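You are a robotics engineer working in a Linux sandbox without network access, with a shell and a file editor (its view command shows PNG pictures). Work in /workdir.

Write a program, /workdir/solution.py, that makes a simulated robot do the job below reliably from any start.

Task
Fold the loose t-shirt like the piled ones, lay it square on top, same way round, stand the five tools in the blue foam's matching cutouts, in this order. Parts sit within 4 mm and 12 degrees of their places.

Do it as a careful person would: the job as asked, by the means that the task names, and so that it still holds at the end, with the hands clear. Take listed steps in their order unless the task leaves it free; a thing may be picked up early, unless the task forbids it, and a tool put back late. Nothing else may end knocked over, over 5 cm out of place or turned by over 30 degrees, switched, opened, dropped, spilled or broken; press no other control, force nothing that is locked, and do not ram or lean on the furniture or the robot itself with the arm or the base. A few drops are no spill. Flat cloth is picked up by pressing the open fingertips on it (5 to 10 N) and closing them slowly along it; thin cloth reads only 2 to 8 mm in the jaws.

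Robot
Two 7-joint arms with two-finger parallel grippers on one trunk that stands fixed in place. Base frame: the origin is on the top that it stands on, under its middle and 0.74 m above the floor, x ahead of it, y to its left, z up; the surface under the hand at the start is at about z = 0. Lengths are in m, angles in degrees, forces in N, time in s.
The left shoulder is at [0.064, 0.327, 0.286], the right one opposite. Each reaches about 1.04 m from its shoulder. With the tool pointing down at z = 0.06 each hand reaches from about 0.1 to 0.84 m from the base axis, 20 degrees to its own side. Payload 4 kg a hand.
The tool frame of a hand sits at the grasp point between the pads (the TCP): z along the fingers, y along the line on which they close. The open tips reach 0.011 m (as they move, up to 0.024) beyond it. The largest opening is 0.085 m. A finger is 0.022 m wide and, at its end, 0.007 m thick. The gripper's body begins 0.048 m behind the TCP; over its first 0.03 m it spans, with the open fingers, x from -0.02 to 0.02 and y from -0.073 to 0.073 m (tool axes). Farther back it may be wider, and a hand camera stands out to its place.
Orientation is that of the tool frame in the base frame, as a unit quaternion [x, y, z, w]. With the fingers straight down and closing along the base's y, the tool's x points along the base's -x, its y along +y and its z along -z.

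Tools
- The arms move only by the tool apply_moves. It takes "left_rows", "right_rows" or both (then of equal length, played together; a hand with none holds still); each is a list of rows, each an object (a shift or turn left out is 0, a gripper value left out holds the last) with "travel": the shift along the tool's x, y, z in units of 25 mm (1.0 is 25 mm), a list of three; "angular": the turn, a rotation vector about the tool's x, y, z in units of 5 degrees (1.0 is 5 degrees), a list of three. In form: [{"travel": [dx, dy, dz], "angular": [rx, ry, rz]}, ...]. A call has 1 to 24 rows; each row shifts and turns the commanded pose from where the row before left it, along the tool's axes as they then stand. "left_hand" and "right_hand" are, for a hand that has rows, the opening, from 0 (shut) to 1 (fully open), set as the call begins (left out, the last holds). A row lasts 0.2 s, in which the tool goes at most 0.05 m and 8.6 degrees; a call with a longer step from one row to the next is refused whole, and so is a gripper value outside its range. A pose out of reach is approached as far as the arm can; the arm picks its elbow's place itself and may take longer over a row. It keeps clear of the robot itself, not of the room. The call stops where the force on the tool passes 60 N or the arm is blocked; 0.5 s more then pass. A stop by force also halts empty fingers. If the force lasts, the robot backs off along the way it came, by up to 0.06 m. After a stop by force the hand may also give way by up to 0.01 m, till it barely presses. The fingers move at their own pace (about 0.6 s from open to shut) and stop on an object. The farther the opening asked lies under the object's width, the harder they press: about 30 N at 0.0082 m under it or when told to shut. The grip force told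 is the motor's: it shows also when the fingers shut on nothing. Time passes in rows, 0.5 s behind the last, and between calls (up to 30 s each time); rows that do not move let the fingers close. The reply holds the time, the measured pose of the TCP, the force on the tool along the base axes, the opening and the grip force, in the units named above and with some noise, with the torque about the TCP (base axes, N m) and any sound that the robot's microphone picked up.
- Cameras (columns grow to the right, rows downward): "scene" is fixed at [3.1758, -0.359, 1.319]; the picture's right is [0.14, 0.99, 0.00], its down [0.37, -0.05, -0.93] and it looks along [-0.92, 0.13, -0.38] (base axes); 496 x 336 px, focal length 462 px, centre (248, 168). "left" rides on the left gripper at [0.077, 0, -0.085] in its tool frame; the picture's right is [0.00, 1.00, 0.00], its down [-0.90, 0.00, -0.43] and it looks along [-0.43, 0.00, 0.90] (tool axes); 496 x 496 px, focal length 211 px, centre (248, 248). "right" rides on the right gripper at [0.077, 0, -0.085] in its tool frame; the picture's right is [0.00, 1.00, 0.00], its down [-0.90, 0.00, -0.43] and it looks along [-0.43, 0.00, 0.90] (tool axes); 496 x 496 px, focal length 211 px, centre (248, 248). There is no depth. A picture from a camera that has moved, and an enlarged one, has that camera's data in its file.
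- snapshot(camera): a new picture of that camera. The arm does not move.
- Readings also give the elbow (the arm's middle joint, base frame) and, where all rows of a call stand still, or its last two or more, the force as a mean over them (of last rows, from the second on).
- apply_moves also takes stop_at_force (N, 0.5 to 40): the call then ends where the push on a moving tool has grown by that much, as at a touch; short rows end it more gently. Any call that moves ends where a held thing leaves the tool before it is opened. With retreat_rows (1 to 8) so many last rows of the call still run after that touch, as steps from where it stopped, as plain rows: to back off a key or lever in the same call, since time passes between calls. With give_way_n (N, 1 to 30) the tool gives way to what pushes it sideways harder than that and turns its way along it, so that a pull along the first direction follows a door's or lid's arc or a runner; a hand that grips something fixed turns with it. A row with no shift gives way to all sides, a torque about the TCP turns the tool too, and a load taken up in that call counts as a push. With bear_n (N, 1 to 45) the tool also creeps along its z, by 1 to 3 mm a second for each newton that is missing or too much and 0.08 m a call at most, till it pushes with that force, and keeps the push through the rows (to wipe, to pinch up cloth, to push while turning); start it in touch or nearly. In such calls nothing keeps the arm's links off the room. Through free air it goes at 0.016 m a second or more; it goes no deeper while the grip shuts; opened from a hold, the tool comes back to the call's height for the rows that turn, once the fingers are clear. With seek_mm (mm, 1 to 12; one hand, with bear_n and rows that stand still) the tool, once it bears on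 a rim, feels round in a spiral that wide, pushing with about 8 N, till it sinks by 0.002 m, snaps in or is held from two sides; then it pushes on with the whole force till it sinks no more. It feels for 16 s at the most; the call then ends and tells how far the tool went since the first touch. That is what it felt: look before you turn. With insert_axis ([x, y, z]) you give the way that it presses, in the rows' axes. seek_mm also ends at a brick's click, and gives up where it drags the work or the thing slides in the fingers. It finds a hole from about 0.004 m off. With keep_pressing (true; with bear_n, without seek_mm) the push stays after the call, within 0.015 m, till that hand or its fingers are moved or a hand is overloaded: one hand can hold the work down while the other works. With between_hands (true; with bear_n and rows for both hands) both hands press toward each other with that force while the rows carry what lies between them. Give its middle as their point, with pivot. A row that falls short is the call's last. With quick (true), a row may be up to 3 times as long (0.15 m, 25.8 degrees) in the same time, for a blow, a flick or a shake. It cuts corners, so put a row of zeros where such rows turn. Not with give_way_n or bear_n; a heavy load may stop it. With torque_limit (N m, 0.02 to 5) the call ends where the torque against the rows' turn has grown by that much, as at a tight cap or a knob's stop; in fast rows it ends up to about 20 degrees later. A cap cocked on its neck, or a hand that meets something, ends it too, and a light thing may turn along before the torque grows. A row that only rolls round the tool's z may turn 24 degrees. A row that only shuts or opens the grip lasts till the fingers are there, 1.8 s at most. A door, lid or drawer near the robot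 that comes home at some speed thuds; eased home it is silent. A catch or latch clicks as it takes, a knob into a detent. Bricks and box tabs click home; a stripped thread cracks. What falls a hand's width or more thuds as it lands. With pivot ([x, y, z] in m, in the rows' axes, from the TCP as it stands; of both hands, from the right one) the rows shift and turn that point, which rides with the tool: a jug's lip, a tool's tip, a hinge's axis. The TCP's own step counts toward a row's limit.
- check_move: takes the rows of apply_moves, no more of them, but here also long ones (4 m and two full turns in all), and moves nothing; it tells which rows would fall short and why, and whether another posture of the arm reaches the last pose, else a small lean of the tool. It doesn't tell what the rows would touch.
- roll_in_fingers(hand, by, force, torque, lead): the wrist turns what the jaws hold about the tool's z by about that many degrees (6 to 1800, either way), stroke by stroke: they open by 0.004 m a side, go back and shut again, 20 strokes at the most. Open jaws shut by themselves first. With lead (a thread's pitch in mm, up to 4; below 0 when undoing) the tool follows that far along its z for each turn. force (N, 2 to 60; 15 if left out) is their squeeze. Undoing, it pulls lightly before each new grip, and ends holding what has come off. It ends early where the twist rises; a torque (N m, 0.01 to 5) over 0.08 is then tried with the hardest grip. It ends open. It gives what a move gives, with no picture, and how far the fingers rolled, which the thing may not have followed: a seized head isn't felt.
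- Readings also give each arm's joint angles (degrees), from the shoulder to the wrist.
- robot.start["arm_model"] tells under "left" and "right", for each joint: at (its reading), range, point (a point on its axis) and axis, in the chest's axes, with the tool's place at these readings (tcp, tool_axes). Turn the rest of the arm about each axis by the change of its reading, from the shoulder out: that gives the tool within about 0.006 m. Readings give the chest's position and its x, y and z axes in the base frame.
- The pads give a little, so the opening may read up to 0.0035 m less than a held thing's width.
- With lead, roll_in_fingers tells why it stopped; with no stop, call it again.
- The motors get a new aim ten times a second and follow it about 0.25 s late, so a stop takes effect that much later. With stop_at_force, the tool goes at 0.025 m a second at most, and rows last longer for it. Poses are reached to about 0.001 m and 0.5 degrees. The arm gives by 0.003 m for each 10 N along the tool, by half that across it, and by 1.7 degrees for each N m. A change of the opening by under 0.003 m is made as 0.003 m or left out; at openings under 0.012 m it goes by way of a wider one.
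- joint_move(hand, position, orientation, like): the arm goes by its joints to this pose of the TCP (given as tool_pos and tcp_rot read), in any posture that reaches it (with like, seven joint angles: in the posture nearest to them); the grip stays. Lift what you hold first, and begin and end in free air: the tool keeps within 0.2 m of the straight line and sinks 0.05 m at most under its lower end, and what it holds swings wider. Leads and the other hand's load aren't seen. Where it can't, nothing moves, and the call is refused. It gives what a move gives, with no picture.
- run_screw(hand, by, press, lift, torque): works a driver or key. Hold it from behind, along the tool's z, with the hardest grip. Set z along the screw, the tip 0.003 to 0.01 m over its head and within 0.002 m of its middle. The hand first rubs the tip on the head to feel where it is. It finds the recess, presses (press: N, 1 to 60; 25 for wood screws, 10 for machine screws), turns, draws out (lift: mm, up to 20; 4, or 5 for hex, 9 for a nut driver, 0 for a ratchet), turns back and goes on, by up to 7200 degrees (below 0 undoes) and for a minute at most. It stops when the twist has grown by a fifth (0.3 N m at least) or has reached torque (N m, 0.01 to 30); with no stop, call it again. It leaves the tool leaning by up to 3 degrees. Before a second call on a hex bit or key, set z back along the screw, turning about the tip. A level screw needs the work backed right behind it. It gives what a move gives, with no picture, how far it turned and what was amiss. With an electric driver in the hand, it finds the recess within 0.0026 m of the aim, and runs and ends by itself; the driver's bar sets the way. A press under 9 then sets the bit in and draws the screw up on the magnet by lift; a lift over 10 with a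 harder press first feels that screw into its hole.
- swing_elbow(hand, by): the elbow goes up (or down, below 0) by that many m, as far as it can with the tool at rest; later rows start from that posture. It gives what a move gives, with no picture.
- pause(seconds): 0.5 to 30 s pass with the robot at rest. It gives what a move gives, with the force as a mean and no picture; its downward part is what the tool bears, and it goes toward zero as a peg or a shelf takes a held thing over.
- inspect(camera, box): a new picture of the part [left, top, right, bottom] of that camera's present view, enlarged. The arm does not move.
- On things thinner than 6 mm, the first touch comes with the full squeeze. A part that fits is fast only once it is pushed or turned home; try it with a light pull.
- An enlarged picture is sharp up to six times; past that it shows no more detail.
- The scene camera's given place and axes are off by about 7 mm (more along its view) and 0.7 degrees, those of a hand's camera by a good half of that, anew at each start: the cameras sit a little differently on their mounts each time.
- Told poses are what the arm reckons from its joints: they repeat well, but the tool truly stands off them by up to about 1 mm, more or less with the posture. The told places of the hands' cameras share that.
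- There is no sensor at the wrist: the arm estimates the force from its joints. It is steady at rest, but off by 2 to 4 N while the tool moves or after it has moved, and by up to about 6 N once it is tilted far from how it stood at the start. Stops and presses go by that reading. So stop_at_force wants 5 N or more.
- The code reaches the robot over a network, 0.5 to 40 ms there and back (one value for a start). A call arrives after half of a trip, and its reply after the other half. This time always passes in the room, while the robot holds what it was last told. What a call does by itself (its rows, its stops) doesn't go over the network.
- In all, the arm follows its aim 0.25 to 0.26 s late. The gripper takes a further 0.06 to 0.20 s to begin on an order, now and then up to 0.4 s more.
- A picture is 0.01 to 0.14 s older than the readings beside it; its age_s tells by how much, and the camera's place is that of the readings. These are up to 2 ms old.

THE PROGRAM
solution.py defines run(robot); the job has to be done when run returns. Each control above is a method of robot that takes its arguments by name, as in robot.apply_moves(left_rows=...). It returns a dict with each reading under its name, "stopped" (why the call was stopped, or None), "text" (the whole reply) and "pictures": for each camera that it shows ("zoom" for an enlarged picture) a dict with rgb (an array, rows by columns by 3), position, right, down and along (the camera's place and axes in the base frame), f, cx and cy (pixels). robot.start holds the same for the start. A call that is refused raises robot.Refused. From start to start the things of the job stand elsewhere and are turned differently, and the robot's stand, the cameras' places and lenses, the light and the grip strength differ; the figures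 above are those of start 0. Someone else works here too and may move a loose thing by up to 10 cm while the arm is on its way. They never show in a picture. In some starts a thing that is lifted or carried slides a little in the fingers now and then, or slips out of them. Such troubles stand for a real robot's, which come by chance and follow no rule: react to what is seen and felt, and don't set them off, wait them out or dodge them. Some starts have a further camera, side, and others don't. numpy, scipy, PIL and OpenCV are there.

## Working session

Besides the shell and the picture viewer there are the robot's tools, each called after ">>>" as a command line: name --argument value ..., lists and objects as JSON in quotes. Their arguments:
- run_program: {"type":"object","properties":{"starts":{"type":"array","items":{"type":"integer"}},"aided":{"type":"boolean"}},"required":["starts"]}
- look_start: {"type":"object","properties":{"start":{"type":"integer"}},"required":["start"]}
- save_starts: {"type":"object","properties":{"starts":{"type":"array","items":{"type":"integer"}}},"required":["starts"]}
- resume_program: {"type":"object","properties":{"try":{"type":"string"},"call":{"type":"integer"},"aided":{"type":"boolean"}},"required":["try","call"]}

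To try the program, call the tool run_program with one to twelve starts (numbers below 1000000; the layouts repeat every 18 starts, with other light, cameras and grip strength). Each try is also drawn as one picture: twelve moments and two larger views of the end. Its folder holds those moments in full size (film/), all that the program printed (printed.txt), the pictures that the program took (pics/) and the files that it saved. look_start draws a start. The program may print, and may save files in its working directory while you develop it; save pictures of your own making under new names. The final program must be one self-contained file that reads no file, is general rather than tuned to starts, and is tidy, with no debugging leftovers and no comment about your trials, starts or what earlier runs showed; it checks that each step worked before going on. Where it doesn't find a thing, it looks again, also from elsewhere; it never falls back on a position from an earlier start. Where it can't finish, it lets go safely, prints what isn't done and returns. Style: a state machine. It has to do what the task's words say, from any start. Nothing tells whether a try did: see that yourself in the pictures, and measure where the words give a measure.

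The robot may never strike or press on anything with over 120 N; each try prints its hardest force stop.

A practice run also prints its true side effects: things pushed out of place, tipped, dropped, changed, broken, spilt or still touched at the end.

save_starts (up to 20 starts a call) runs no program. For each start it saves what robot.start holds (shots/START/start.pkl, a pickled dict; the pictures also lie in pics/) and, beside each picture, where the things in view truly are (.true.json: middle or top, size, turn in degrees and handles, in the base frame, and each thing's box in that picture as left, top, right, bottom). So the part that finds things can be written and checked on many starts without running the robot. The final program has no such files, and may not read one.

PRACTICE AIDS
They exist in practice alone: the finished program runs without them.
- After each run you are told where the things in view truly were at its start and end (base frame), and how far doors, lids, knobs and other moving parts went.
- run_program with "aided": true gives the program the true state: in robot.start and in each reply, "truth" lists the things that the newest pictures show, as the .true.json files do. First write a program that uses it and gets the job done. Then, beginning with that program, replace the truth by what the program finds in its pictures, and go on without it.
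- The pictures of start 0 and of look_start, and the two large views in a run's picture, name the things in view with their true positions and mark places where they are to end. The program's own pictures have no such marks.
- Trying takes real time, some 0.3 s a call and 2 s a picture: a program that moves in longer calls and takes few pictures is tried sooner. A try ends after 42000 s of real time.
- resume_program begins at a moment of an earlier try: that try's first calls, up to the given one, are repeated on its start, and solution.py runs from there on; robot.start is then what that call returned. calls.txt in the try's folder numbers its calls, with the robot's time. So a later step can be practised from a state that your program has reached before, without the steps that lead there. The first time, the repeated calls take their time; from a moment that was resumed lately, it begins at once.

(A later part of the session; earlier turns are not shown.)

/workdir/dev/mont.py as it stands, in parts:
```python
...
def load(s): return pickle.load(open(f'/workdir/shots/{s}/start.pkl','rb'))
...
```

>>> run_program --starts '[7,8,9,15]' --aided true

```text
start 7: the program ran to its end; ended at 39 s after 17 calls; force stops 0; side effects: none; picture: runs/006_start7/film.png
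truly, at the start (base frame, m): crew t-shirt middle [0.296, 0.257, 0.014], its own corners (two of the hem, then the upper outer ends) [[0.525, 0.089, 0.002], [0.504, 0.461, 0.002], [0.17, 0.517, 0.009], [0.207, 0.039, 0.002]], the middle of its top edge [0.155, 0.257, 0.002], 42% lying open; earplug jar middle [0.428, -0.117, 0.029], turned 90.0 degrees; pocket tape middle [0.445, -0.213, 0.017], turned 85.0 degrees; pocket level middle [0.538, -0.21, 0.017], turned 75.0 degrees; lockout padlock middle [0.491, 0.652, 0.038], turned -177.0 degrees; penlight middle [0.526, 0.58, 0.036], turned -131.0 degrees; tool foam middle [0.31, -0.105, 0.011], turned 90.0 degrees
truly, at the end (base frame, m): crew t-shirt middle [0.296, 0.257, 0.014], its own corners (two of the hem, then the upper outer ends) [[0.525, 0.089, 0.002], [0.504, 0.461, 0.002], [0.17, 0.517, 0.009], [0.207, 0.039, 0.002]], the middle of its top edge [0.155, 0.257, 0.002], 42% lying open; earplug jar middle [0.428, -0.117, 0.029], turned 90.0 degrees; pocket tape middle [0.445, -0.213, 0.017], turned 85.0 degrees; pocket level middle [0.538, -0.21, 0.017], turned 75.0 degrees; lockout padlock middle [0.491, 0.652, 0.038], turned -177.0 degrees; penlight middle [0.526, 0.58, 0.036], turned -131.0 degrees; tool foam middle [0.323, -0.105, 0.011], turned 90.0 degrees; folded crew t-shirt middle [0.18, 0.717, 0.029], turned 80.0 degrees; folded crew t-shirt middle [0.178, 0.725, 0.009], turned 77.0 degrees
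wall 6926.72540640831
[{'name': 'folded crew t-shirt', 'centre': [0.185, 0.75, 0.029], 'size': [0.286, 0.372, 0.02], 'yaw': 80.0, 'tilt': 0, 'foot_top_z': [0.02, 0.039]}, {'name': 'folded crew t-shirt', 'centre': [0.183, 0.758, 0.009], 'size': [0.286, 0.372, 0.02], 'yaw': 77.0, 'tilt': 0, 'foot_top_z': [-0.004, 0.022]}]
[7] low t=17.6 real=47
     l [0.2152 0.9215 0.0307] gap 0.0 F [-1.2  0.9  1.2] gf 23.5 q [-75.0, 56.8, 0.7, 67.2, -0.6, 56.3, -4.2]
     r [ 0.4559 -0.0637  0.2715] gap 0.0851 F [ 0.  -0.1  0. ] gf 0.0 q [19.4, 26.4, -22.6, 81.0, 10.2, 74.5, 137.4]
[8] pushed t=20.1 real=57
     l [0.2073 0.8737 0.0312] gap 0.0 F [-0.6  2.1  0.7] gf 23.0 q [-74.5, 51.0, 0.8, 80.9, -0.8, 47.7, -4.9]
     r [ 0.4559 -0.0637  0.2714] gap 0.0851 F [ 0.  -0.1  0. ] gf 0.0 q [19.4, 26.4, -22.6, 81.0, 10.2, 74.5, 137.4]
[{'name': 'folded crew t-shirt', 'centre': [0.18, 0.717, 0.029], 'size': [0.286, 0.372, 0.02], 'yaw': 80.0, 'tilt': 0, 'foot_top_z': [0.02, 0.039]}, {'name': 'folded crew t-shirt', 'centre': [0.178, 0.725, 0.009], 'size': [0.286, 0.372, 0.02], 'yaw': 77.0, 'tilt': 0, 'foot_top_z': [-0.004, 0.022]}]
[13] low t=34.8 real=96
     l [0.2161 0.9225 0.1996] gap 0.0851 F [-1.6  1.6  0.1] gf 0.0 q [-74.5, 46.6, 2.1, 55.3, -1.5, 78.2, -3.8]
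     r [ 0.2053 -0.1049  0.0305] gap 0.0 F [ 0.1 -0.3  1.5] gf 23.8 q [57.4, 30.2, 0.5, 139.5, -0.9, 10.3, -55.7]
[14] pushed t=36.7 real=101
     l [0.2162 0.9225 0.1996] gap 0.0851 F [-1.6  1.5  0.1] gf 0.1 q [-74.5, 46.6, 2.1, 55.4, -1.5, 78.2, -3.8]
     r [ 0.2407 -0.1053  0.0311] gap 0.0 F [-1.1  0.6  1.1] gf 23.4 q [50.8, 31.0, -0.2, 135.8, 0.5, 13.3, -51.7]
[{'name': 'tool foam', 'centre': [0.323, -0.105, 0.011], 'size': [0.19, 0.144, 0.022], 'yaw': 90.0, 'tilt': 0, 'foot_top_z': [0.0, 0.022]}]
wall 7035.006315231323

start 8: the program ran to its end; ended at 39 s after 17 calls; force stops 0; side effects: none; picture: runs/006_start8/film.png
truly, at the start (base frame, m): crew t-shirt middle [0.297, 0.247, 0.014], its own corners (two of the hem, then the upper outer ends) [[0.524, 0.075, 0.002], [0.509, 0.447, 0.002], [0.175, 0.509, 0.009], [0.205, 0.03, 0.002]], the middle of its top edge [0.157, 0.249, 0.002], 42% lying open; earplug jar middle [0.502, -0.027, 0.029], turned 12.0 degrees; pocket tape middle [0.494, -0.192, 0.017], turned 167.0 degrees; pocket level middle [0.502, 0.041, 0.017], turned -17.0 degrees; lockout padlock middle [0.536, 0.744, 0.038], turned 67.0 degrees; penlight middle [0.535, 0.644, 0.036], turned 132.0 degrees; tool foam middle [0.31, -0.105, 0.011], turned 90.0 degrees
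truly, at the end (base frame, m): crew t-shirt middle [0.297, 0.247, 0.014], its own corners (two of the hem, then the upper outer ends) [[0.524, 0.075, 0.002], [0.509, 0.447, 0.002], [0.175, 0.509, 0.009], [0.205, 0.03, 0.002]], the middle of its top edge [0.157, 0.249, 0.002], 42% lying open; earplug jar middle [0.502, -0.027, 0.029], turned 12.0 degrees; pocket level middle [0.502, 0.041, 0.017], turned -17.0 degrees; lockout padlock middle [0.536, 0.744, 0.038], turned 67.0 degrees; penlight middle [0.535, 0.644, 0.036], turned 132.0 degrees; tool foam middle [0.323, -0.105, 0.011], turned 90.0 degrees; folded crew t-shirt middle [0.224, 0.719, 0.029], turned 88.0 degrees; folded crew t-shirt middle [0.218, 0.73, 0.009], turned 85.0 degrees
wall 6924.548467636108
[{'name': 'folded crew t-shirt', 'centre': [0.224, 0.755, 0.029], 'size': [0.286, 0.372, 0.02], 'yaw': 87.0, 'tilt': 0, 'foot_top_z': [0.02, 0.039]}, {'name': 'folded crew t-shirt', 'centre': [0.219, 0.766, 0.009], 'size': [0.286, 0.372, 0.02], 'yaw': 85.0, 'tilt': 0, 'foot_top_z': [-0.004, 0.022]}]
[7] low t=18.4 real=47
     l [0.2328 0.9297 0.032 ] gap 0.0 F [-0.7 -0.8  2.2] gf 23.7 q [-73.4, 58.1, 1.4, 63.8, -1.5, 58.2, -11.8]
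     r [0.376  0.0142 0.2705] gap 0.0851 F [0.  0.  0.2] gf 0.1 q [47.2, 23.4, -0.1, 83.7, 0.1, 73.0, 132.7]
[8] pushed t=20.9 real=58
     l [0.2304 0.8786 0.0302] gap 0.0 F [-0.4  1.1  0.1] gf 24.2 q [-72.1, 52.5, 1.5, 77.5, -1.6, 50.0, -12.8]
     r [0.376  0.0143 0.2704] gap 0.0851 F [0.  0.  0.2] gf 0.2 q [47.2, 23.4, -0.2, 83.6, 0.2, 73.0, 132.7]
[{'name': 'folded crew t-shirt', 'centre': [0.224, 0.719, 0.029], 'size': [0.286, 0.372, 0.02], 'yaw': 88.0, 'tilt': 0, 'foot_top_z': [0.02, 0.039]}, {'name': 'folded crew t-shirt', 'centre': [0.218, 0.73, 0.009], 'size': [0.286, 0.372, 0.02], 'yaw': 85.0, 'tilt': 0, 'foot_top_z': [-0.004, 0.022]}]
[13] low t=34.9 real=94
     l [0.2324 0.9293 0.2   ] gap 0.0851 F [-0.7  0.5  1.3] gf 0.1 q [-73.7, 48.2, 1.0, 52.2, -0.8, 79.5, -12.7]
     r [ 0.2051 -0.1053  0.0306] gap 0.0 F [-0.7 -0.5  3.9] gf 24.2 q [56.5, 30.3, -0.2, 139.1, -0.6, 11.0, -56.2]
[14] pushed t=36.9 real=100
     l [0.2324 0.9293 0.2   ] gap 0.0851 F [-0.7  0.5  1.4] gf 0.1 q [-73.7, 48.2, 1.0, 52.2, -0.8, 79.5, -12.7]
     r [ 0.2402 -0.1047  0.031 ] gap 0.0 F [-0.9  0.7  2.1] gf 24.1 q [50.9, 31.0, -0.3, 135.8, 1.1, 13.3, -52.4]
[{'name': 'tool foam', 'centre': [0.323, -0.105, 0.011], 'size': [0.19, 0.144, 0.022], 'yaw': 90.0, 'tilt': 0, 'foot_top_z': [0.0, 0.022]}]
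wall 7032.211688756943

start 9: the program ran to its end; ended at 41 s after 17 calls; force stops 0; side effects: none; picture: runs/006_start9/film.png
truly, at the start (base frame, m): crew t-shirt middle [0.355, 0.238, 0.014], its own corners (two of the hem, then the upper outer ends) [[0.583, 0.068, 0.002], [0.564, 0.44, 0.002], [0.23, 0.498, 0.009], [0.264, 0.02, 0.002]], the middle of its top edge [0.214, 0.239, 0.002], 43% lying open; earplug jar middle [0.466, -0.135, 0.029], turned -81.0 degrees; pocket tape middle [0.436, 0.02, 0.017], turned 53.0 degrees; pocket level middle [0.556, -0.048, 0.017], turned 32.0 degrees; lockout padlock middle [0.437, 0.489, 0.038], turned -10.0 degrees; penlight middle [0.566, 0.612, 0.036], turned -45.0 degrees; tool foam middle [0.31, -0.105, 0.011], turned 90.0 degrees
truly, at the end (base frame, m): crew t-shirt middle [0.355, 0.238, 0.014], its own corners (two of the hem, then the upper outer ends) [[0.583, 0.068, 0.002], [0.564, 0.44, 0.002], [0.23, 0.498, 0.009], [0.264, 0.02, 0.002]], the middle of its top edge [0.214, 0.239, 0.002], 43% lying open; earplug jar middle [0.466, -0.135, 0.029], turned -81.0 degrees; pocket tape middle [0.436, 0.02, 0.017], turned 53.0 degrees; pocket level middle [0.556, -0.048, 0.017], turned 32.0 degrees; lockout padlock middle [0.437, 0.489, 0.038], turned -10.0 degrees; penlight middle [0.566, 0.612, 0.036], turned -45.0 degrees; tool foam middle [0.323, -0.105, 0.011], turned 90.0 degrees; folded crew t-shirt middle [0.284, 0.721, 0.029], turned 98.0 degrees; folded crew t-shirt middle [0.279, 0.72, 0.009], turned 95.0 degrees
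wall 6924.80374956131
[{'name': 'folded crew t-shirt', 'centre': [0.28, 0.755, 0.029], 'size': [0.286, 0.372, 0.02], 'yaw': 97.0, 'tilt': 0, 'foot_top_z': [0.02, 0.039]}, {'name': 'folded crew t-shirt', 'centre': [0.275, 0.755, 0.009], 'size': [0.286, 0.372, 0.02], 'yaw': 94.0, 'tilt': 0, 'foot_top_z': [-0.004, 0.022]}]
[7] low t=19.7 real=50
     l [0.2595 0.9293 0.0317] gap 0.0 F [-0.8  0.9  0.3] gf 25.6 q [-71.4, 59.1, 0.7, 61.5, -0.7, 59.4, -25.2]
     r [0.3759 0.0161 0.2739] gap 0.0853 F [0.3 0.2 0. ] gf 0.0 q [47.1, 23.4, -0.6, 83.0, 0.2, 73.6, 132.4]
[8] pushed t=22.4 real=61
     l [0.2641 0.8786 0.0308] gap 0.0 F [-0.6  1.8  0.2] gf 25.9 q [-69.3, 53.6, 0.8, 74.9, -0.8, 51.6, -26.6]
     r [0.3759 0.0162 0.2738] gap 0.0853 F [0.3 0.1 0.3] gf 0.0 q [47.1, 23.4, -0.6, 83.0, 0.2, 73.6, 132.4]
[{'name': 'folded crew t-shirt', 'centre': [0.284, 0.721, 0.029], 'size': [0.286, 0.372, 0.02], 'yaw': 98.0, 'tilt': 0, 'foot_top_z': [0.02, 0.039]}, {'name': 'folded crew t-shirt', 'centre': [0.279, 0.72, 0.009], 'size': [0.286, 0.372, 0.02], 'yaw': 95.0, 'tilt': 0, 'foot_top_z': [-0.004, 0.022]}]
[13] low t=36.7 real=96
     l [0.2586 0.9283 0.2003] gap 0.0853 F [-1.   2.   0.4] gf 0.0 q [-70.9, 49.2, 2.3, 50.0, -1.8, 80.5, -24.2]
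     r [ 0.2052 -0.1054  0.0302] gap 0.0 F [0.4 0.9 0. ] gf 28.8 q [56.9, 30.3, 0.5, 139.6, -2.7, 10.2, -53.7]
[14] pushed t=38.6 real=102
     l [0.2587 0.9283 0.2003] gap 0.0853 F [-1.   1.7  0.2] gf 0.1 q [-70.9, 49.2, 2.3, 50.0, -1.8, 80.5, -24.2]
     r [ 0.24   -0.1045  0.0311] gap 0.0 F [-1.5  1.5  0.1] gf 28.9 q [52.4, 31.0, 1.2, 135.6, -1.1, 13.7, -50.7]
[{'name': 'tool foam', 'centre': [0.323, -0.105, 0.011], 'size': [0.19, 0.144, 0.022], 'yaw': 90.0, 'tilt': 0, 'foot_top_z': [0.0, 0.022]}]
wall 7033.941748142242

start 15: the program ran to its end; ended at 42 s after 17 calls; force stops 0; side effects: none; picture: runs/006_start15/film.png
truly, at the start (base frame, m): crew t-shirt middle [0.321, 0.264, 0.014], its own corners (two of the hem, then the upper outer ends) [[0.545, 0.089, 0.002], [0.534, 0.462, 0.002], [0.201, 0.527, 0.009], [0.228, 0.046, 0.002]], the middle of its top edge [0.18, 0.267, 0.002], 43% lying open; earplug jar middle [0.478, 0.037, 0.029], turned 25.0 degrees; pocket tape middle [0.433, -0.186, 0.017], turned 179.0 degrees; pocket level middle [0.511, -0.125, 0.017], turned 100.0 degrees; lockout padlock middle [0.56, 0.813, 0.038], turned -114.0 degrees; penlight middle [0.461, 0.478, 0.036], turned 6.0 degrees; tool foam middle [0.31, -0.105, 0.011], turned 90.0 degrees
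truly, at the end (base frame, m): crew t-shirt middle [0.321, 0.264, 0.014], its own corners (two of the hem, then the upper outer ends) [[0.545, 0.089, 0.002], [0.534, 0.462, 0.002], [0.201, 0.527, 0.009], [0.228, 0.046, 0.002]], the middle of its top edge [0.18, 0.267, 0.002], 43% lying open; earplug jar middle [0.478, 0.037, 0.029], turned 25.0 degrees; pocket tape middle [0.433, -0.186, 0.017], turned 179.0 degrees; pocket level middle [0.511, -0.125, 0.017], turned 100.0 degrees; lockout padlock middle [0.56, 0.813, 0.038], turned -114.0 degrees; penlight middle [0.461, 0.478, 0.036], turned 6.0 degrees; tool foam middle [0.324, -0.105, 0.011], turned 90.0 degrees; folded crew t-shirt middle [0.284, 0.712, 0.029], turned 105.0 degrees; folded crew t-shirt middle [0.279, 0.716, 0.009], turned 102.0 degrees
wall 6924.544511795044
[{'name': 'folded crew t-shirt', 'centre': [0.274, 0.745, 0.029], 'size': [0.286, 0.372, 0.02], 'yaw': 104.0, 'tilt': 0, 'foot_top_z': [0.02, 0.039]}, {'name': 'folded crew t-shirt', 'centre': [0.27, 0.749, 0.009], 'size': [0.286, 0.372, 0.02], 'yaw': 102.0, 'tilt': 0, 'foot_top_z': [-0.004, 0.022]}]
[7] low t=20.5 real=50
     l [0.2324 0.9138 0.031 ] gap 0.0 F [-1.   2.6 -0.4] gf 16.0 q [-73.1, 56.6, 1.5, 67.7, -1.7, 56.2, -28.9]
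     r [ 0.3756 -0.0216  0.3536] gap 0.0852 F [0.1 0.1 0. ] gf 0.0 q [43.3, 17.7, -1.2, 76.6, 0.4, 85.7, 135.5]
[8] pushed t=23.0 real=61
     l [0.2444 0.8663 0.0309] gap 0.0 F [-1.   1.5  0.9] gf 16.2 q [-70.3, 51.5, 1.8, 79.7, -2.1, 48.6, -31.3]
     r [ 0.3756 -0.0216  0.3536] gap 0.0852 F [0.1 0.1 0. ] gf 0.1 q [43.3, 17.7, -1.2, 76.6, 0.4, 85.7, 135.5]
[{'name': 'folded crew t-shirt', 'centre': [0.284, 0.712, 0.029], 'size': [0.286, 0.372, 0.02], 'yaw': 105.0, 'tilt': 0, 'foot_top_z': [0.02, 0.039]}, {'name': 'folded crew t-shirt', 'centre': [0.279, 0.716, 0.009], 'size': [0.286, 0.372, 0.02], 'yaw': 102.0, 'tilt': 0, 'foot_top_z': [-0.004, 0.022]}]
[13] low t=37.0 real=97
     l [0.2316 0.9145 0.2   ] gap 0.0852 F [2.  1.2 1.2] gf 0.0 q [-73.0, 45.9, 1.8, 56.8, -1.3, 77.3, -29.5]
     r [ 0.204  -0.1057  0.0307] gap 0.0 F [ 1.  -0.7 -1.4] gf 14.8 q [58.2, 30.1, 1.2, 139.8, -2.4, 10.1, -54.8]
[14] pushed t=39.1 real=104
     l [0.2316 0.9145 0.1999] gap 0.0852 F [2.2 1.2 1.2] gf 0.0 q [-73.0, 45.9, 1.8, 56.8, -1.3, 77.3, -29.5]
     r [ 0.241  -0.1045  0.0307] gap 0.0 F [ 1.  -0.4 -0.1] gf 12.4 q [51.5, 31.0, 0.5, 135.8, -0.6, 13.1, -50.5]
[{'name': 'tool foam', 'centre': [0.324, -0.105, 0.011], 'size': [0.19, 0.144, 0.022], 'yaw': 90.0, 'tilt': 0, 'foot_top_z': [0.0, 0.022]}]
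wall 7035.951816082001
```

```bash
cd /workdir; for d in runs/00[6-9]*; do echo $d; cut -c1-330 $d/printed.txt; done
```

```text
runs/006_start15
wall 6924.544511795044
[{'name': 'folded crew t-shirt', 'centre': [0.274, 0.745, 0.029], 'size': [0.286, 0.372, 0.02], 'yaw': 104.0, 'tilt': 0, 'foot_top_z': [0.02, 0.039]}, {'name': 'folded crew t-shirt', 'centre': [0.27, 0.749, 0.009], 'size': [0.286, 0.372, 0.02], 'yaw': 102.0, 'tilt': 0, 'foot_top_z': [-0.004, 0.022]}]
[7] low t=20.5 real=50
     l [0.2324 0.9138 0.031 ] gap 0.0 F [-1.   2.6 -0.4] gf 16.0 q [-73.1, 56.6, 1.5, 67.7, -1.7, 56.2, -28.9]
     r [ 0.3756 -0.0216  0.3536] gap 0.0852 F [0.1 0.1 0. ] gf 0.0 q [43.3, 17.7, -1.2, 76.6, 0.4, 85.7, 135.5]
[8] pushed t=23.0 real=61
     l [0.2444 0.8663 0.0309] gap 0.0 F [-1.   1.5  0.9] gf 16.2 q [-70.3, 51.5, 1.8, 79.7, -2.1, 48.6, -31.3]
     r [ 0.3756 -0.0216  0.3536] gap 0.0852 F [0.1 0.1 0. ] gf 0.1 q [43.3, 17.7, -1.2, 76.6, 0.4, 85.7, 135.5]
[{'name': 'folded crew t-shirt', 'centre': [0.284, 0.712, 0.029], 'size': [0.286, 0.372, 0.02], 'yaw': 105.0, 'tilt': 0, 'foot_top_z': [0.02, 0.039]}, {'name': 'folded crew t-shirt', 'centre': [0.279, 0.716, 0.009], 'size': [0.286, 0.372, 0.02], 'yaw': 102.0, 'tilt': 0, 'foot_top_z': [-0.004, 0.022]}]
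[13] low t=37.0 real=97
     l [0.2316 0.9145 0.2   ] gap 0.0852 F [2.  1.2 1.2] gf 0.0 q [-73.0, 45.9, 1.8, 56.8, -1.3, 77.3, -29.5]
     r [ 0.204  -0.1057  0.0307] gap 0.0 F [ 1.  -0.7 -1.4] gf 14.8 q [58.2, 30.1, 1.2, 139.8, -2.4, 10.1, -54.8]
[14] pushed t=39.1 real=104
     l [0.2316 0.9145 0.1999] gap 0.0852 F [2.2 1.2 1.2] gf 0.0 q [-73.0, 45.9, 1.8, 56.8, -1.3, 77.3, -29.5]
     r [ 0.241  -0.1045  0.0307] gap 0.0 F [ 1.  -0.4 -0.1] gf 12.4 q [51.5, 31.0, 0.5, 135.8, -0.6, 13.1, -50.5]
[{'name': 'tool foam', 'centre': [0.324, -0.105, 0.011], 'size': [0.19, 0.144, 0.022], 'yaw': 90.0, 'tilt': 0, 'foot_top_z': [0.0, 0.022]}]
wall 7035.951816082001
runs/006_start7
wall 6926.72540640831
[{'name': 'folded crew t-shirt', 'centre': [0.185, 0.75, 0.029], 'size': [0.286, 0.372, 0.02], 'yaw': 80.0, 'tilt': 0, 'foot_top_z': [0.02, 0.039]}, {'name': 'folded crew t-shirt', 'centre': [0.183, 0.758, 0.009], 'size': [0.286, 0.372, 0.02], 'yaw': 77.0, 'tilt': 0, 'foot_top_z': [-0.004, 0.022]}]
[7] low t=17.6 real=47
     l [0.2152 0.9215 0.0307] gap 0.0 F [-1.2  0.9  1.2] gf 23.5 q [-75.0, 56.8, 0.7, 67.2, -0.6, 56.3, -4.2]
     r [ 0.4559 -0.0637  0.2715] gap 0.0851 F [ 0.  -0.1  0. ] gf 0.0 q [19.4, 26.4, -22.6, 81.0, 10.2, 74.5, 137.4]
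[8] pushed t=20.1 real=57
     l [0.2073 0.8737 0.0312] gap 0.0 F [-0.6  2.1  0.7] gf 23.0 q [-74.5, 51.0, 0.8, 80.9, -0.8, 47.7, -4.9]
     r [ 0.4559 -0.0637  0.2714] gap 0.0851 F [ 0.  -0.1  0. ] gf 0.0 q [19.4, 26.4, -22.6, 81.0, 10.2, 74.5, 137.4]
[{'name': 'folded crew t-shirt', 'centre': [0.18, 0.717, 0.029], 'size': [0.286, 0.372, 0.02], 'yaw': 80.0, 'tilt': 0, 'foot_top_z': [0.02, 0.039]}, {'name': 'folded crew t-shirt', 'centre': [0.178, 0.725, 0.009], 'size': [0.286, 0.372, 0.02], 'yaw': 77.0, 'tilt': 0, 'foot_top_z': [-0.004, 0.022]}]
[13] low t=34.8 real=96
     l [0.2161 0.9225 0.1996] gap 0.0851 F [-1.6  1.6  0.1] gf 0.0 q [-74.5, 46.6, 2.1, 55.3, -1.5, 78.2, -3.8]
     r [ 0.2053 -0.1049  0.0305] gap 0.0 F [ 0.1 -0.3  1.5] gf 23.8 q [57.4, 30.2, 0.5, 139.5, -0.9, 10.3, -55.7]
[14] pushed t=36.7 real=101
     l [0.2162 0.9225 0.1996] gap 0.0851 F [-1.6  1.5  0.1] gf 0.1 q [-74.5, 46.6, 2.1, 55.4, -1.5, 78.2, -3.8]
     r [ 0.2407 -0.1053  0.0311] gap 0.0 F [-1.1  0.6  1.1] gf 23.4 q [50.8, 31.0, -0.2, 135.8, 0.5, 13.3, -51.7]
[{'name': 'tool foam', 'centre': [0.323, -0.105, 0.011], 'size': [0.19, 0.144, 0.022], 'yaw': 90.0, 'tilt': 0, 'foot_top_z': [0.0, 0.022]}]
wall 7035.006315231323
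runs/006_start8
wall 6924.548467636108
[{'name': 'folded crew t-shirt', 'centre': [0.224, 0.755, 0.029], 'size': [0.286, 0.372, 0.02], 'yaw': 87.0, 'tilt': 0, 'foot_top_z': [0.02, 0.039]}, {'name': 'folded crew t-shirt', 'centre': [0.219, 0.766, 0.009], 'size': [0.286, 0.372, 0.02], 'yaw': 85.0, 'tilt': 0, 'foot_top_z': [-0.004, 0.022]}]
[7] low t=18.4 real=47
     l [0.2328 0.9297 0.032 ] gap 0.0 F [-0.7 -0.8  2.2] gf 23.7 q [-73.4, 58.1, 1.4, 63.8, -1.5, 58.2, -11.8]
     r [0.376  0.0142 0.2705] gap 0.0851 F [0.  0.  0.2] gf 0.1 q [47.2, 23.4, -0.1, 83.7, 0.1, 73.0, 132.7]
[8] pushed t=20.9 real=58
     l [0.2304 0.8786 0.0302] gap 0.0 F [-0.4  1.1  0.1] gf 24.2 q [-72.1, 52.5, 1.5, 77.5, -1.6, 50.0, -12.8]
     r [0.376  0.0143 0.2704] gap 0.0851 F [0.  0.  0.2] gf 0.2 q [47.2, 23.4, -0.2, 83.6, 0.2, 73.0, 132.7]
[{'name': 'folded crew t-shirt', 'centre': [0.224, 0.719, 0.029], 'size': [0.286, 0.372, 0.02], 'yaw': 88.0, 'tilt': 0, 'foot_top_z': [0.02, 0.039]}, {'name': 'folded crew t-shirt', 'centre': [0.218, 0.73, 0.009], 'size': [0.286, 0.372, 0.02], 'yaw': 85.0, 'tilt': 0, 'foot_top_z': [-0.004, 0.022]}]
[13] low t=34.9 real=94
     l [0.2324 0.9293 0.2   ] gap 0.0851 F [-0.7  0.5  1.3] gf 0.1 q [-73.7, 48.2, 1.0, 52.2, -0.8, 79.5, -12.7]
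     r [ 0.2051 -0.1053  0.0306] gap 0.0 F [-0.7 -0.5  3.9] gf 24.2 q [56.5, 30.3, -0.2, 139.1, -0.6, 11.0, -56.2]
[14] pushed t=36.9 real=100
     l [0.2324 0.9293 0.2   ] gap 0.0851 F [-0.7  0.5  1.4] gf 0.1 q [-73.7, 48.2, 1.0, 52.2, -0.8, 79.5, -12.7]
     r [ 0.2402 -0.1047  0.031 ] gap 0.0 F [-0.9  0.7  2.1] gf 24.1 q [50.9, 31.0, -0.3, 135.8, 1.1, 13.3, -52.4]
[{'name': 'tool foam', 'centre': [0.323, -0.105, 0.011], 'size': [0.19, 0.144, 0.022], 'yaw': 90.0, 'tilt': 0, 'foot_top_z': [0.0, 0.022]}]
wall 7032.211688756943
runs/006_start9
wall 6924.80374956131
[{'name': 'folded crew t-shirt', 'centre': [0.28, 0.755, 0.029], 'size': [0.286, 0.372, 0.02], 'yaw': 97.0, 'tilt': 0, 'foot_top_z': [0.02, 0.039]}, {'name': 'folded crew t-shirt', 'centre': [0.275, 0.755, 0.009], 'size': [0.286, 0.372, 0.02], 'yaw': 94.0, 'tilt': 0, 'foot_top_z': [-0.004, 0.022]}]
[7] low t=19.7 real=50
     l [0.2595 0.9293 0.0317] gap 0.0 F [-0.8  0.9  0.3] gf 25.6 q [-71.4, 59.1, 0.7, 61.5, -0.7, 59.4, -25.2]
     r [0.3759 0.0161 0.2739] gap 0.0853 F [0.3 0.2 0. ] gf 0.0 q [47.1, 23.4, -0.6, 83.0, 0.2, 73.6, 132.4]
[8] pushed t=22.4 real=61
     l [0.2641 0.8786 0.0308] gap 0.0 F [-0.6  1.8  0.2] gf 25.9 q [-69.3, 53.6, 0.8, 74.9, -0.8, 51.6, -26.6]
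     r [0.3759 0.0162 0.2738] gap 0.0853 F [0.3 0.1 0.3] gf 0.0 q [47.1, 23.4, -0.6, 83.0, 0.2, 73.6, 132.4]
[{'name': 'folded crew t-shirt', 'centre': [0.284, 0.721, 0.029], 'size': [0.286, 0.372, 0.02], 'yaw': 98.0, 'tilt': 0, 'foot_top_z': [0.02, 0.039]}, {'name': 'folded crew t-shirt', 'centre': [0.279, 0.72, 0.009], 'size': [0.286, 0.372, 0.02], 'yaw': 95.0, 'tilt': 0, 'foot_top_z': [-0.004, 0.022]}]
[13] low t=36.7 real=96
     l [0.2586 0.9283 0.2003] gap 0.0853 F [-1.   2.   0.4] gf 0.0 q [-70.9, 49.2, 2.3, 50.0, -1.8, 80.5, -24.2]
     r [ 0.2052 -0.1054  0.0302] gap 0.0 F [0.4 0.9 0. ] gf 28.8 q [56.9, 30.3, 0.5, 139.6, -2.7, 10.2, -53.7]
[14] pushed t=38.6 real=102
     l [0.2587 0.9283 0.2003] gap 0.0853 F [-1.   1.7  0.2] gf 0.1 q [-70.9, 49.2, 2.3, 50.0, -1.8, 80.5, -24.2]
     r [ 0.24   -0.1045  0.0311] gap 0.0 F [-1.5  1.5  0.1] gf 28.9 q [52.4, 31.0, 1.2, 135.6, -1.1, 13.7, -50.7]
[{'name': 'tool foam', 'centre': [0.323, -0.105, 0.011], 'size': [0.19, 0.144, 0.022], 'yaw': 90.0, 'tilt': 0, 'foot_top_z': [0.0, 0.022]}]
wall 7033.941748142242
```

>>> save_starts --starts '[25,43,61,79,97,115,133,151,169,187,205,223,241,259,277,295,313,331,349,367]'

```text
shots/25: start.pkl, pics/000_scene.true.json, pics/000_right.true.json, pics/000_left.true.json, pics/000_side.true.json
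shots/43: start.pkl, pics/000_scene.true.json, pics/000_right.true.json, pics/000_left.true.json
shots/61: start.pkl, pics/000_scene.true.json, pics/000_right.true.json, pics/000_left.true.json, pics/000_side.true.json
shots/79: start.pkl, pics/000_scene.true.json, pics/000_right.true.json, pics/000_left.true.json
shots/97: start.pkl, pics/000_scene.true.json, pics/000_right.true.json, pics/000_left.true.json, pics/000_side.true.json
shots/115: start.pkl, pics/000_scene.true.json, pics/000_right.true.json, pics/000_left.true.json
shots/133: start.pkl, pics/000_scene.true.json, pics/000_right.true.json, pics/000_left.true.json, pics/000_side.true.json
shots/151: start.pkl, pics/000_scene.true.json, pics/000_right.true.json, pics/000_left.true.json
shots/169: start.pkl, pics/000_scene.true.json, pics/000_right.true.json, pics/000_left.true.json
shots/187: start.pkl, pics/000_scene.true.json, pics/000_right.true.json, pics/000_left.true.json
shots/205: start.pkl, pics/000_scene.true.json, pics/000_right.true.json, pics/000_left.true.json
shots/223: start.pkl, pics/000_scene.true.json, pics/000_right.true.json, pics/000_left.true.json
shots/241: start.pkl, pics/000_scene.true.json, pics/000_right.true.json, pics/000_left.true.json, pics/000_side.true.json
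shots/259: start.pkl, pics/000_scene.true.json, pics/000_right.true.json, pics/000_left.true.json, pics/000_side.true.json
shots/277: start.pkl, pics/000_scene.true.json, pics/000_right.true.json, pics/000_left.true.json
shots/295: start.pkl, pics/000_scene.true.json, pics/000_right.true.json, pics/000_left.true.json
shots/313: start.pkl, pics/000_scene.true.json, pics/000_right.true.json, pics/000_left.true.json
shots/331: start.pkl, pics/000_scene.true.json, pics/000_right.true.json, pics/000_left.true.json
shots/349: start.pkl, pics/000_scene.true.json, pics/000_right.true.json, pics/000_left.true.json, pics/000_side.true.json
shots/367: start.pkl, pics/000_scene.true.json, pics/000_right.true.json, pics/000_left.true.json, pics/000_side.true.json
```

```bash
cd /workdir; python3 - <<'E'
import pickle,json
for s in [7]+list(range(25,368,18)):
    d=pickle.load(open(f'shots/{s}/start.pkl','rb'))
    T={t['name']:t for t in json.load(open(f'shots/{s}/pics/000_right.true.json'))['things']}
    print(s,{k:(p['position'].round(2).tolist(),p['f']) for k,p in d['pictures'].items() if k in('scene','side')},d['left_tool_pos'],T['earplug jar']['centre'],T['tool foam']['centre'],T['crew t-shirt']['centre'] if 'crew t-shirt' in T else None, d['pictures']['left']['f'])
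E
```

```text
7 {'scene': ([2.87, -0.83, 1.04], 461.6), 'side': ([3.14, -1.67, 1.16], 667.4)} [0.4317, 0.4541, 0.3506] [0.428, -0.117, 0.029] [0.31, -0.105, 0.011] [0.296, 0.257, 0.014] 210.6
25 {'scene': ([-4.81, 10.15, 1.15], 169.3), 'side': ([-5.51, 10.69, 1.29], 342.2)} [0.4813, 0.4022, 0.301] [0.428, -0.116, 0.029] [0.31, -0.105, 0.011] [0.296, 0.258, 0.014] 210.6
43 {'scene': ([3.27, -0.25, 1.33], 461.6)} [0.4773, 0.4267, 0.2702] [0.428, -0.117, 0.029] [0.31, -0.105, 0.011] [0.296, 0.257, 0.014] 210.6
61 {'scene': ([-5.47, 8.07, 1.57], 163.6), 'side': ([-5.86, 5.54, 1.57], 279.3)} [0.4866, 0.3956, 0.2605] [0.428, -0.116, 0.029] [0.31, -0.105, 0.011] [0.296, 0.258, 0.014] 210.6
79 {'scene': ([-0.1, 0.03, 0.8], 244.9)} [0.3737, 0.2679, 0.3512] [0.428, -0.117, 0.029] [0.31, -0.105, 0.011] [0.296, 0.257, 0.014] 210.6
97 {'scene': ([-5.57, 7.92, 1.38], 166.9), 'side': ([-5.89, 5.37, 1.38], 274.4)} [0.4396, 0.4471, 0.2742] [0.428, -0.116, 0.029] [0.31, -0.105, 0.011] [0.296, 0.258, 0.014] 210.6
115 {'scene': ([-0.1, 0.02, 0.8], 232.7)} [0.4247, 0.3387, 0.2925] [0.428, -0.116, 0.029] [0.31, -0.105, 0.011] [0.296, 0.258, 0.014] 210.6
133 {'scene': ([-4.55, 9.88, 1.25], 141.0), 'side': ([-5.13, 10.33, 1.39], 378.8)} [0.29, 0.7454, 0.2454] [0.428, -0.117, 0.029] [0.31, -0.105, 0.011] [0.296, 0.257, 0.014] 210.6
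151 {'scene': ([-0.09, 0.02, 0.8], 231.1)} [0.4623, 0.463, 0.3015] [0.428, -0.117, 0.029] [0.31, -0.105, 0.011] [0.296, 0.257, 0.014] 210.6
169 {'scene': ([-4.7, 9.63, 1.38], 141.0)} [0.4858, 0.3972, 0.2987] [0.428, -0.117, 0.029] [0.31, -0.105, 0.011] [0.296, 0.257, 0.014] 210.6
187 {'scene': ([2.52, -0.48, 1.49], 461.6)} [0.4393, 0.4478, 0.3532] [0.428, -0.117, 0.029] [0.31, -0.105, 0.011] [0.296, 0.257, 0.014] 210.6
205 {'scene': ([-0.09, 0.02, 0.8], 196.5)} [0.4187, 0.3468, 0.3326] [0.428, -0.117, 0.029] [0.31, -0.105, 0.011] [0.296, 0.257, 0.014] 210.6
223 {'scene': ([-0.09, 0.02, 0.8], 195.4)} [0.5167, 0.3719, 0.2937] [0.428, -0.116, 0.029] [0.31, -0.105, 0.011] [0.296, 0.258, 0.014] 210.6
241 {'scene': ([-5.02, 9.13, 1.42], 145.6), 'side': ([-5.65, 9.49, 1.57], 363.8)} [0.2921, 0.7443, 0.2732] [0.428, -0.116, 0.029] [0.31, -0.105, 0.011] [0.296, 0.258, 0.014] 210.6
259 {'scene': ([-4.93, 9.32, 1.27], 143.0), 'side': ([-5.56, 9.71, 1.4], 290.0)} [0.5112, 0.3847, 0.3192] [0.428, -0.117, 0.029] [0.31, -0.105, 0.011] [0.296, 0.257, 0.014] 210.6
277 {'scene': ([-4.94, 9.21, 1.51], 144.1)} [0.4578, 0.4585, 0.3154] [0.428, -0.117, 0.029] [0.31, -0.105, 0.011] [0.296, 0.257, 0.014] 210.6
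295 {'scene': ([-0.09, 0.02, 0.8], 252.6)} [0.5237, 0.3851, 0.3327] [0.428, -0.116, 0.029] [0.31, -0.105, 0.011] [0.296, 0.258, 0.014] 210.6
313 {'scene': ([-0.09, 0.03, 0.81], 235.6)} [0.5029, 0.3746, 0.2971] [0.428, -0.116, 0.029] [0.31, -0.105, 0.011] [0.296, 0.258, 0.014] 210.6
331 {'scene': ([-0.08, 0.02, 0.81], 205.0)} [0.4243, 0.4497, 0.2577] [0.428, -0.117, 0.029] [0.31, -0.105, 0.011] [0.296, 0.257, 0.014] 210.6
349 {'scene': ([-4.56, 9.93, 1.02], 141.0), 'side': ([-5.14, 10.39, 1.13], 292.3)} [0.4692, 0.4159, 0.3301] [0.428, -0.117, 0.029] [0.31, -0.105, 0.011] [0.296, 0.257, 0.014] 210.6
367 {'scene': ([-5.5, 8.01, 1.55], 164.8), 'side': ([-5.86, 5.48, 1.55], 277.4)} [0.4579, 0.4173, 0.3531] [0.428, -0.117, 0.029] [0.31, -0.105, 0.011] [0.296, 0.257, 0.014] 210.6
```

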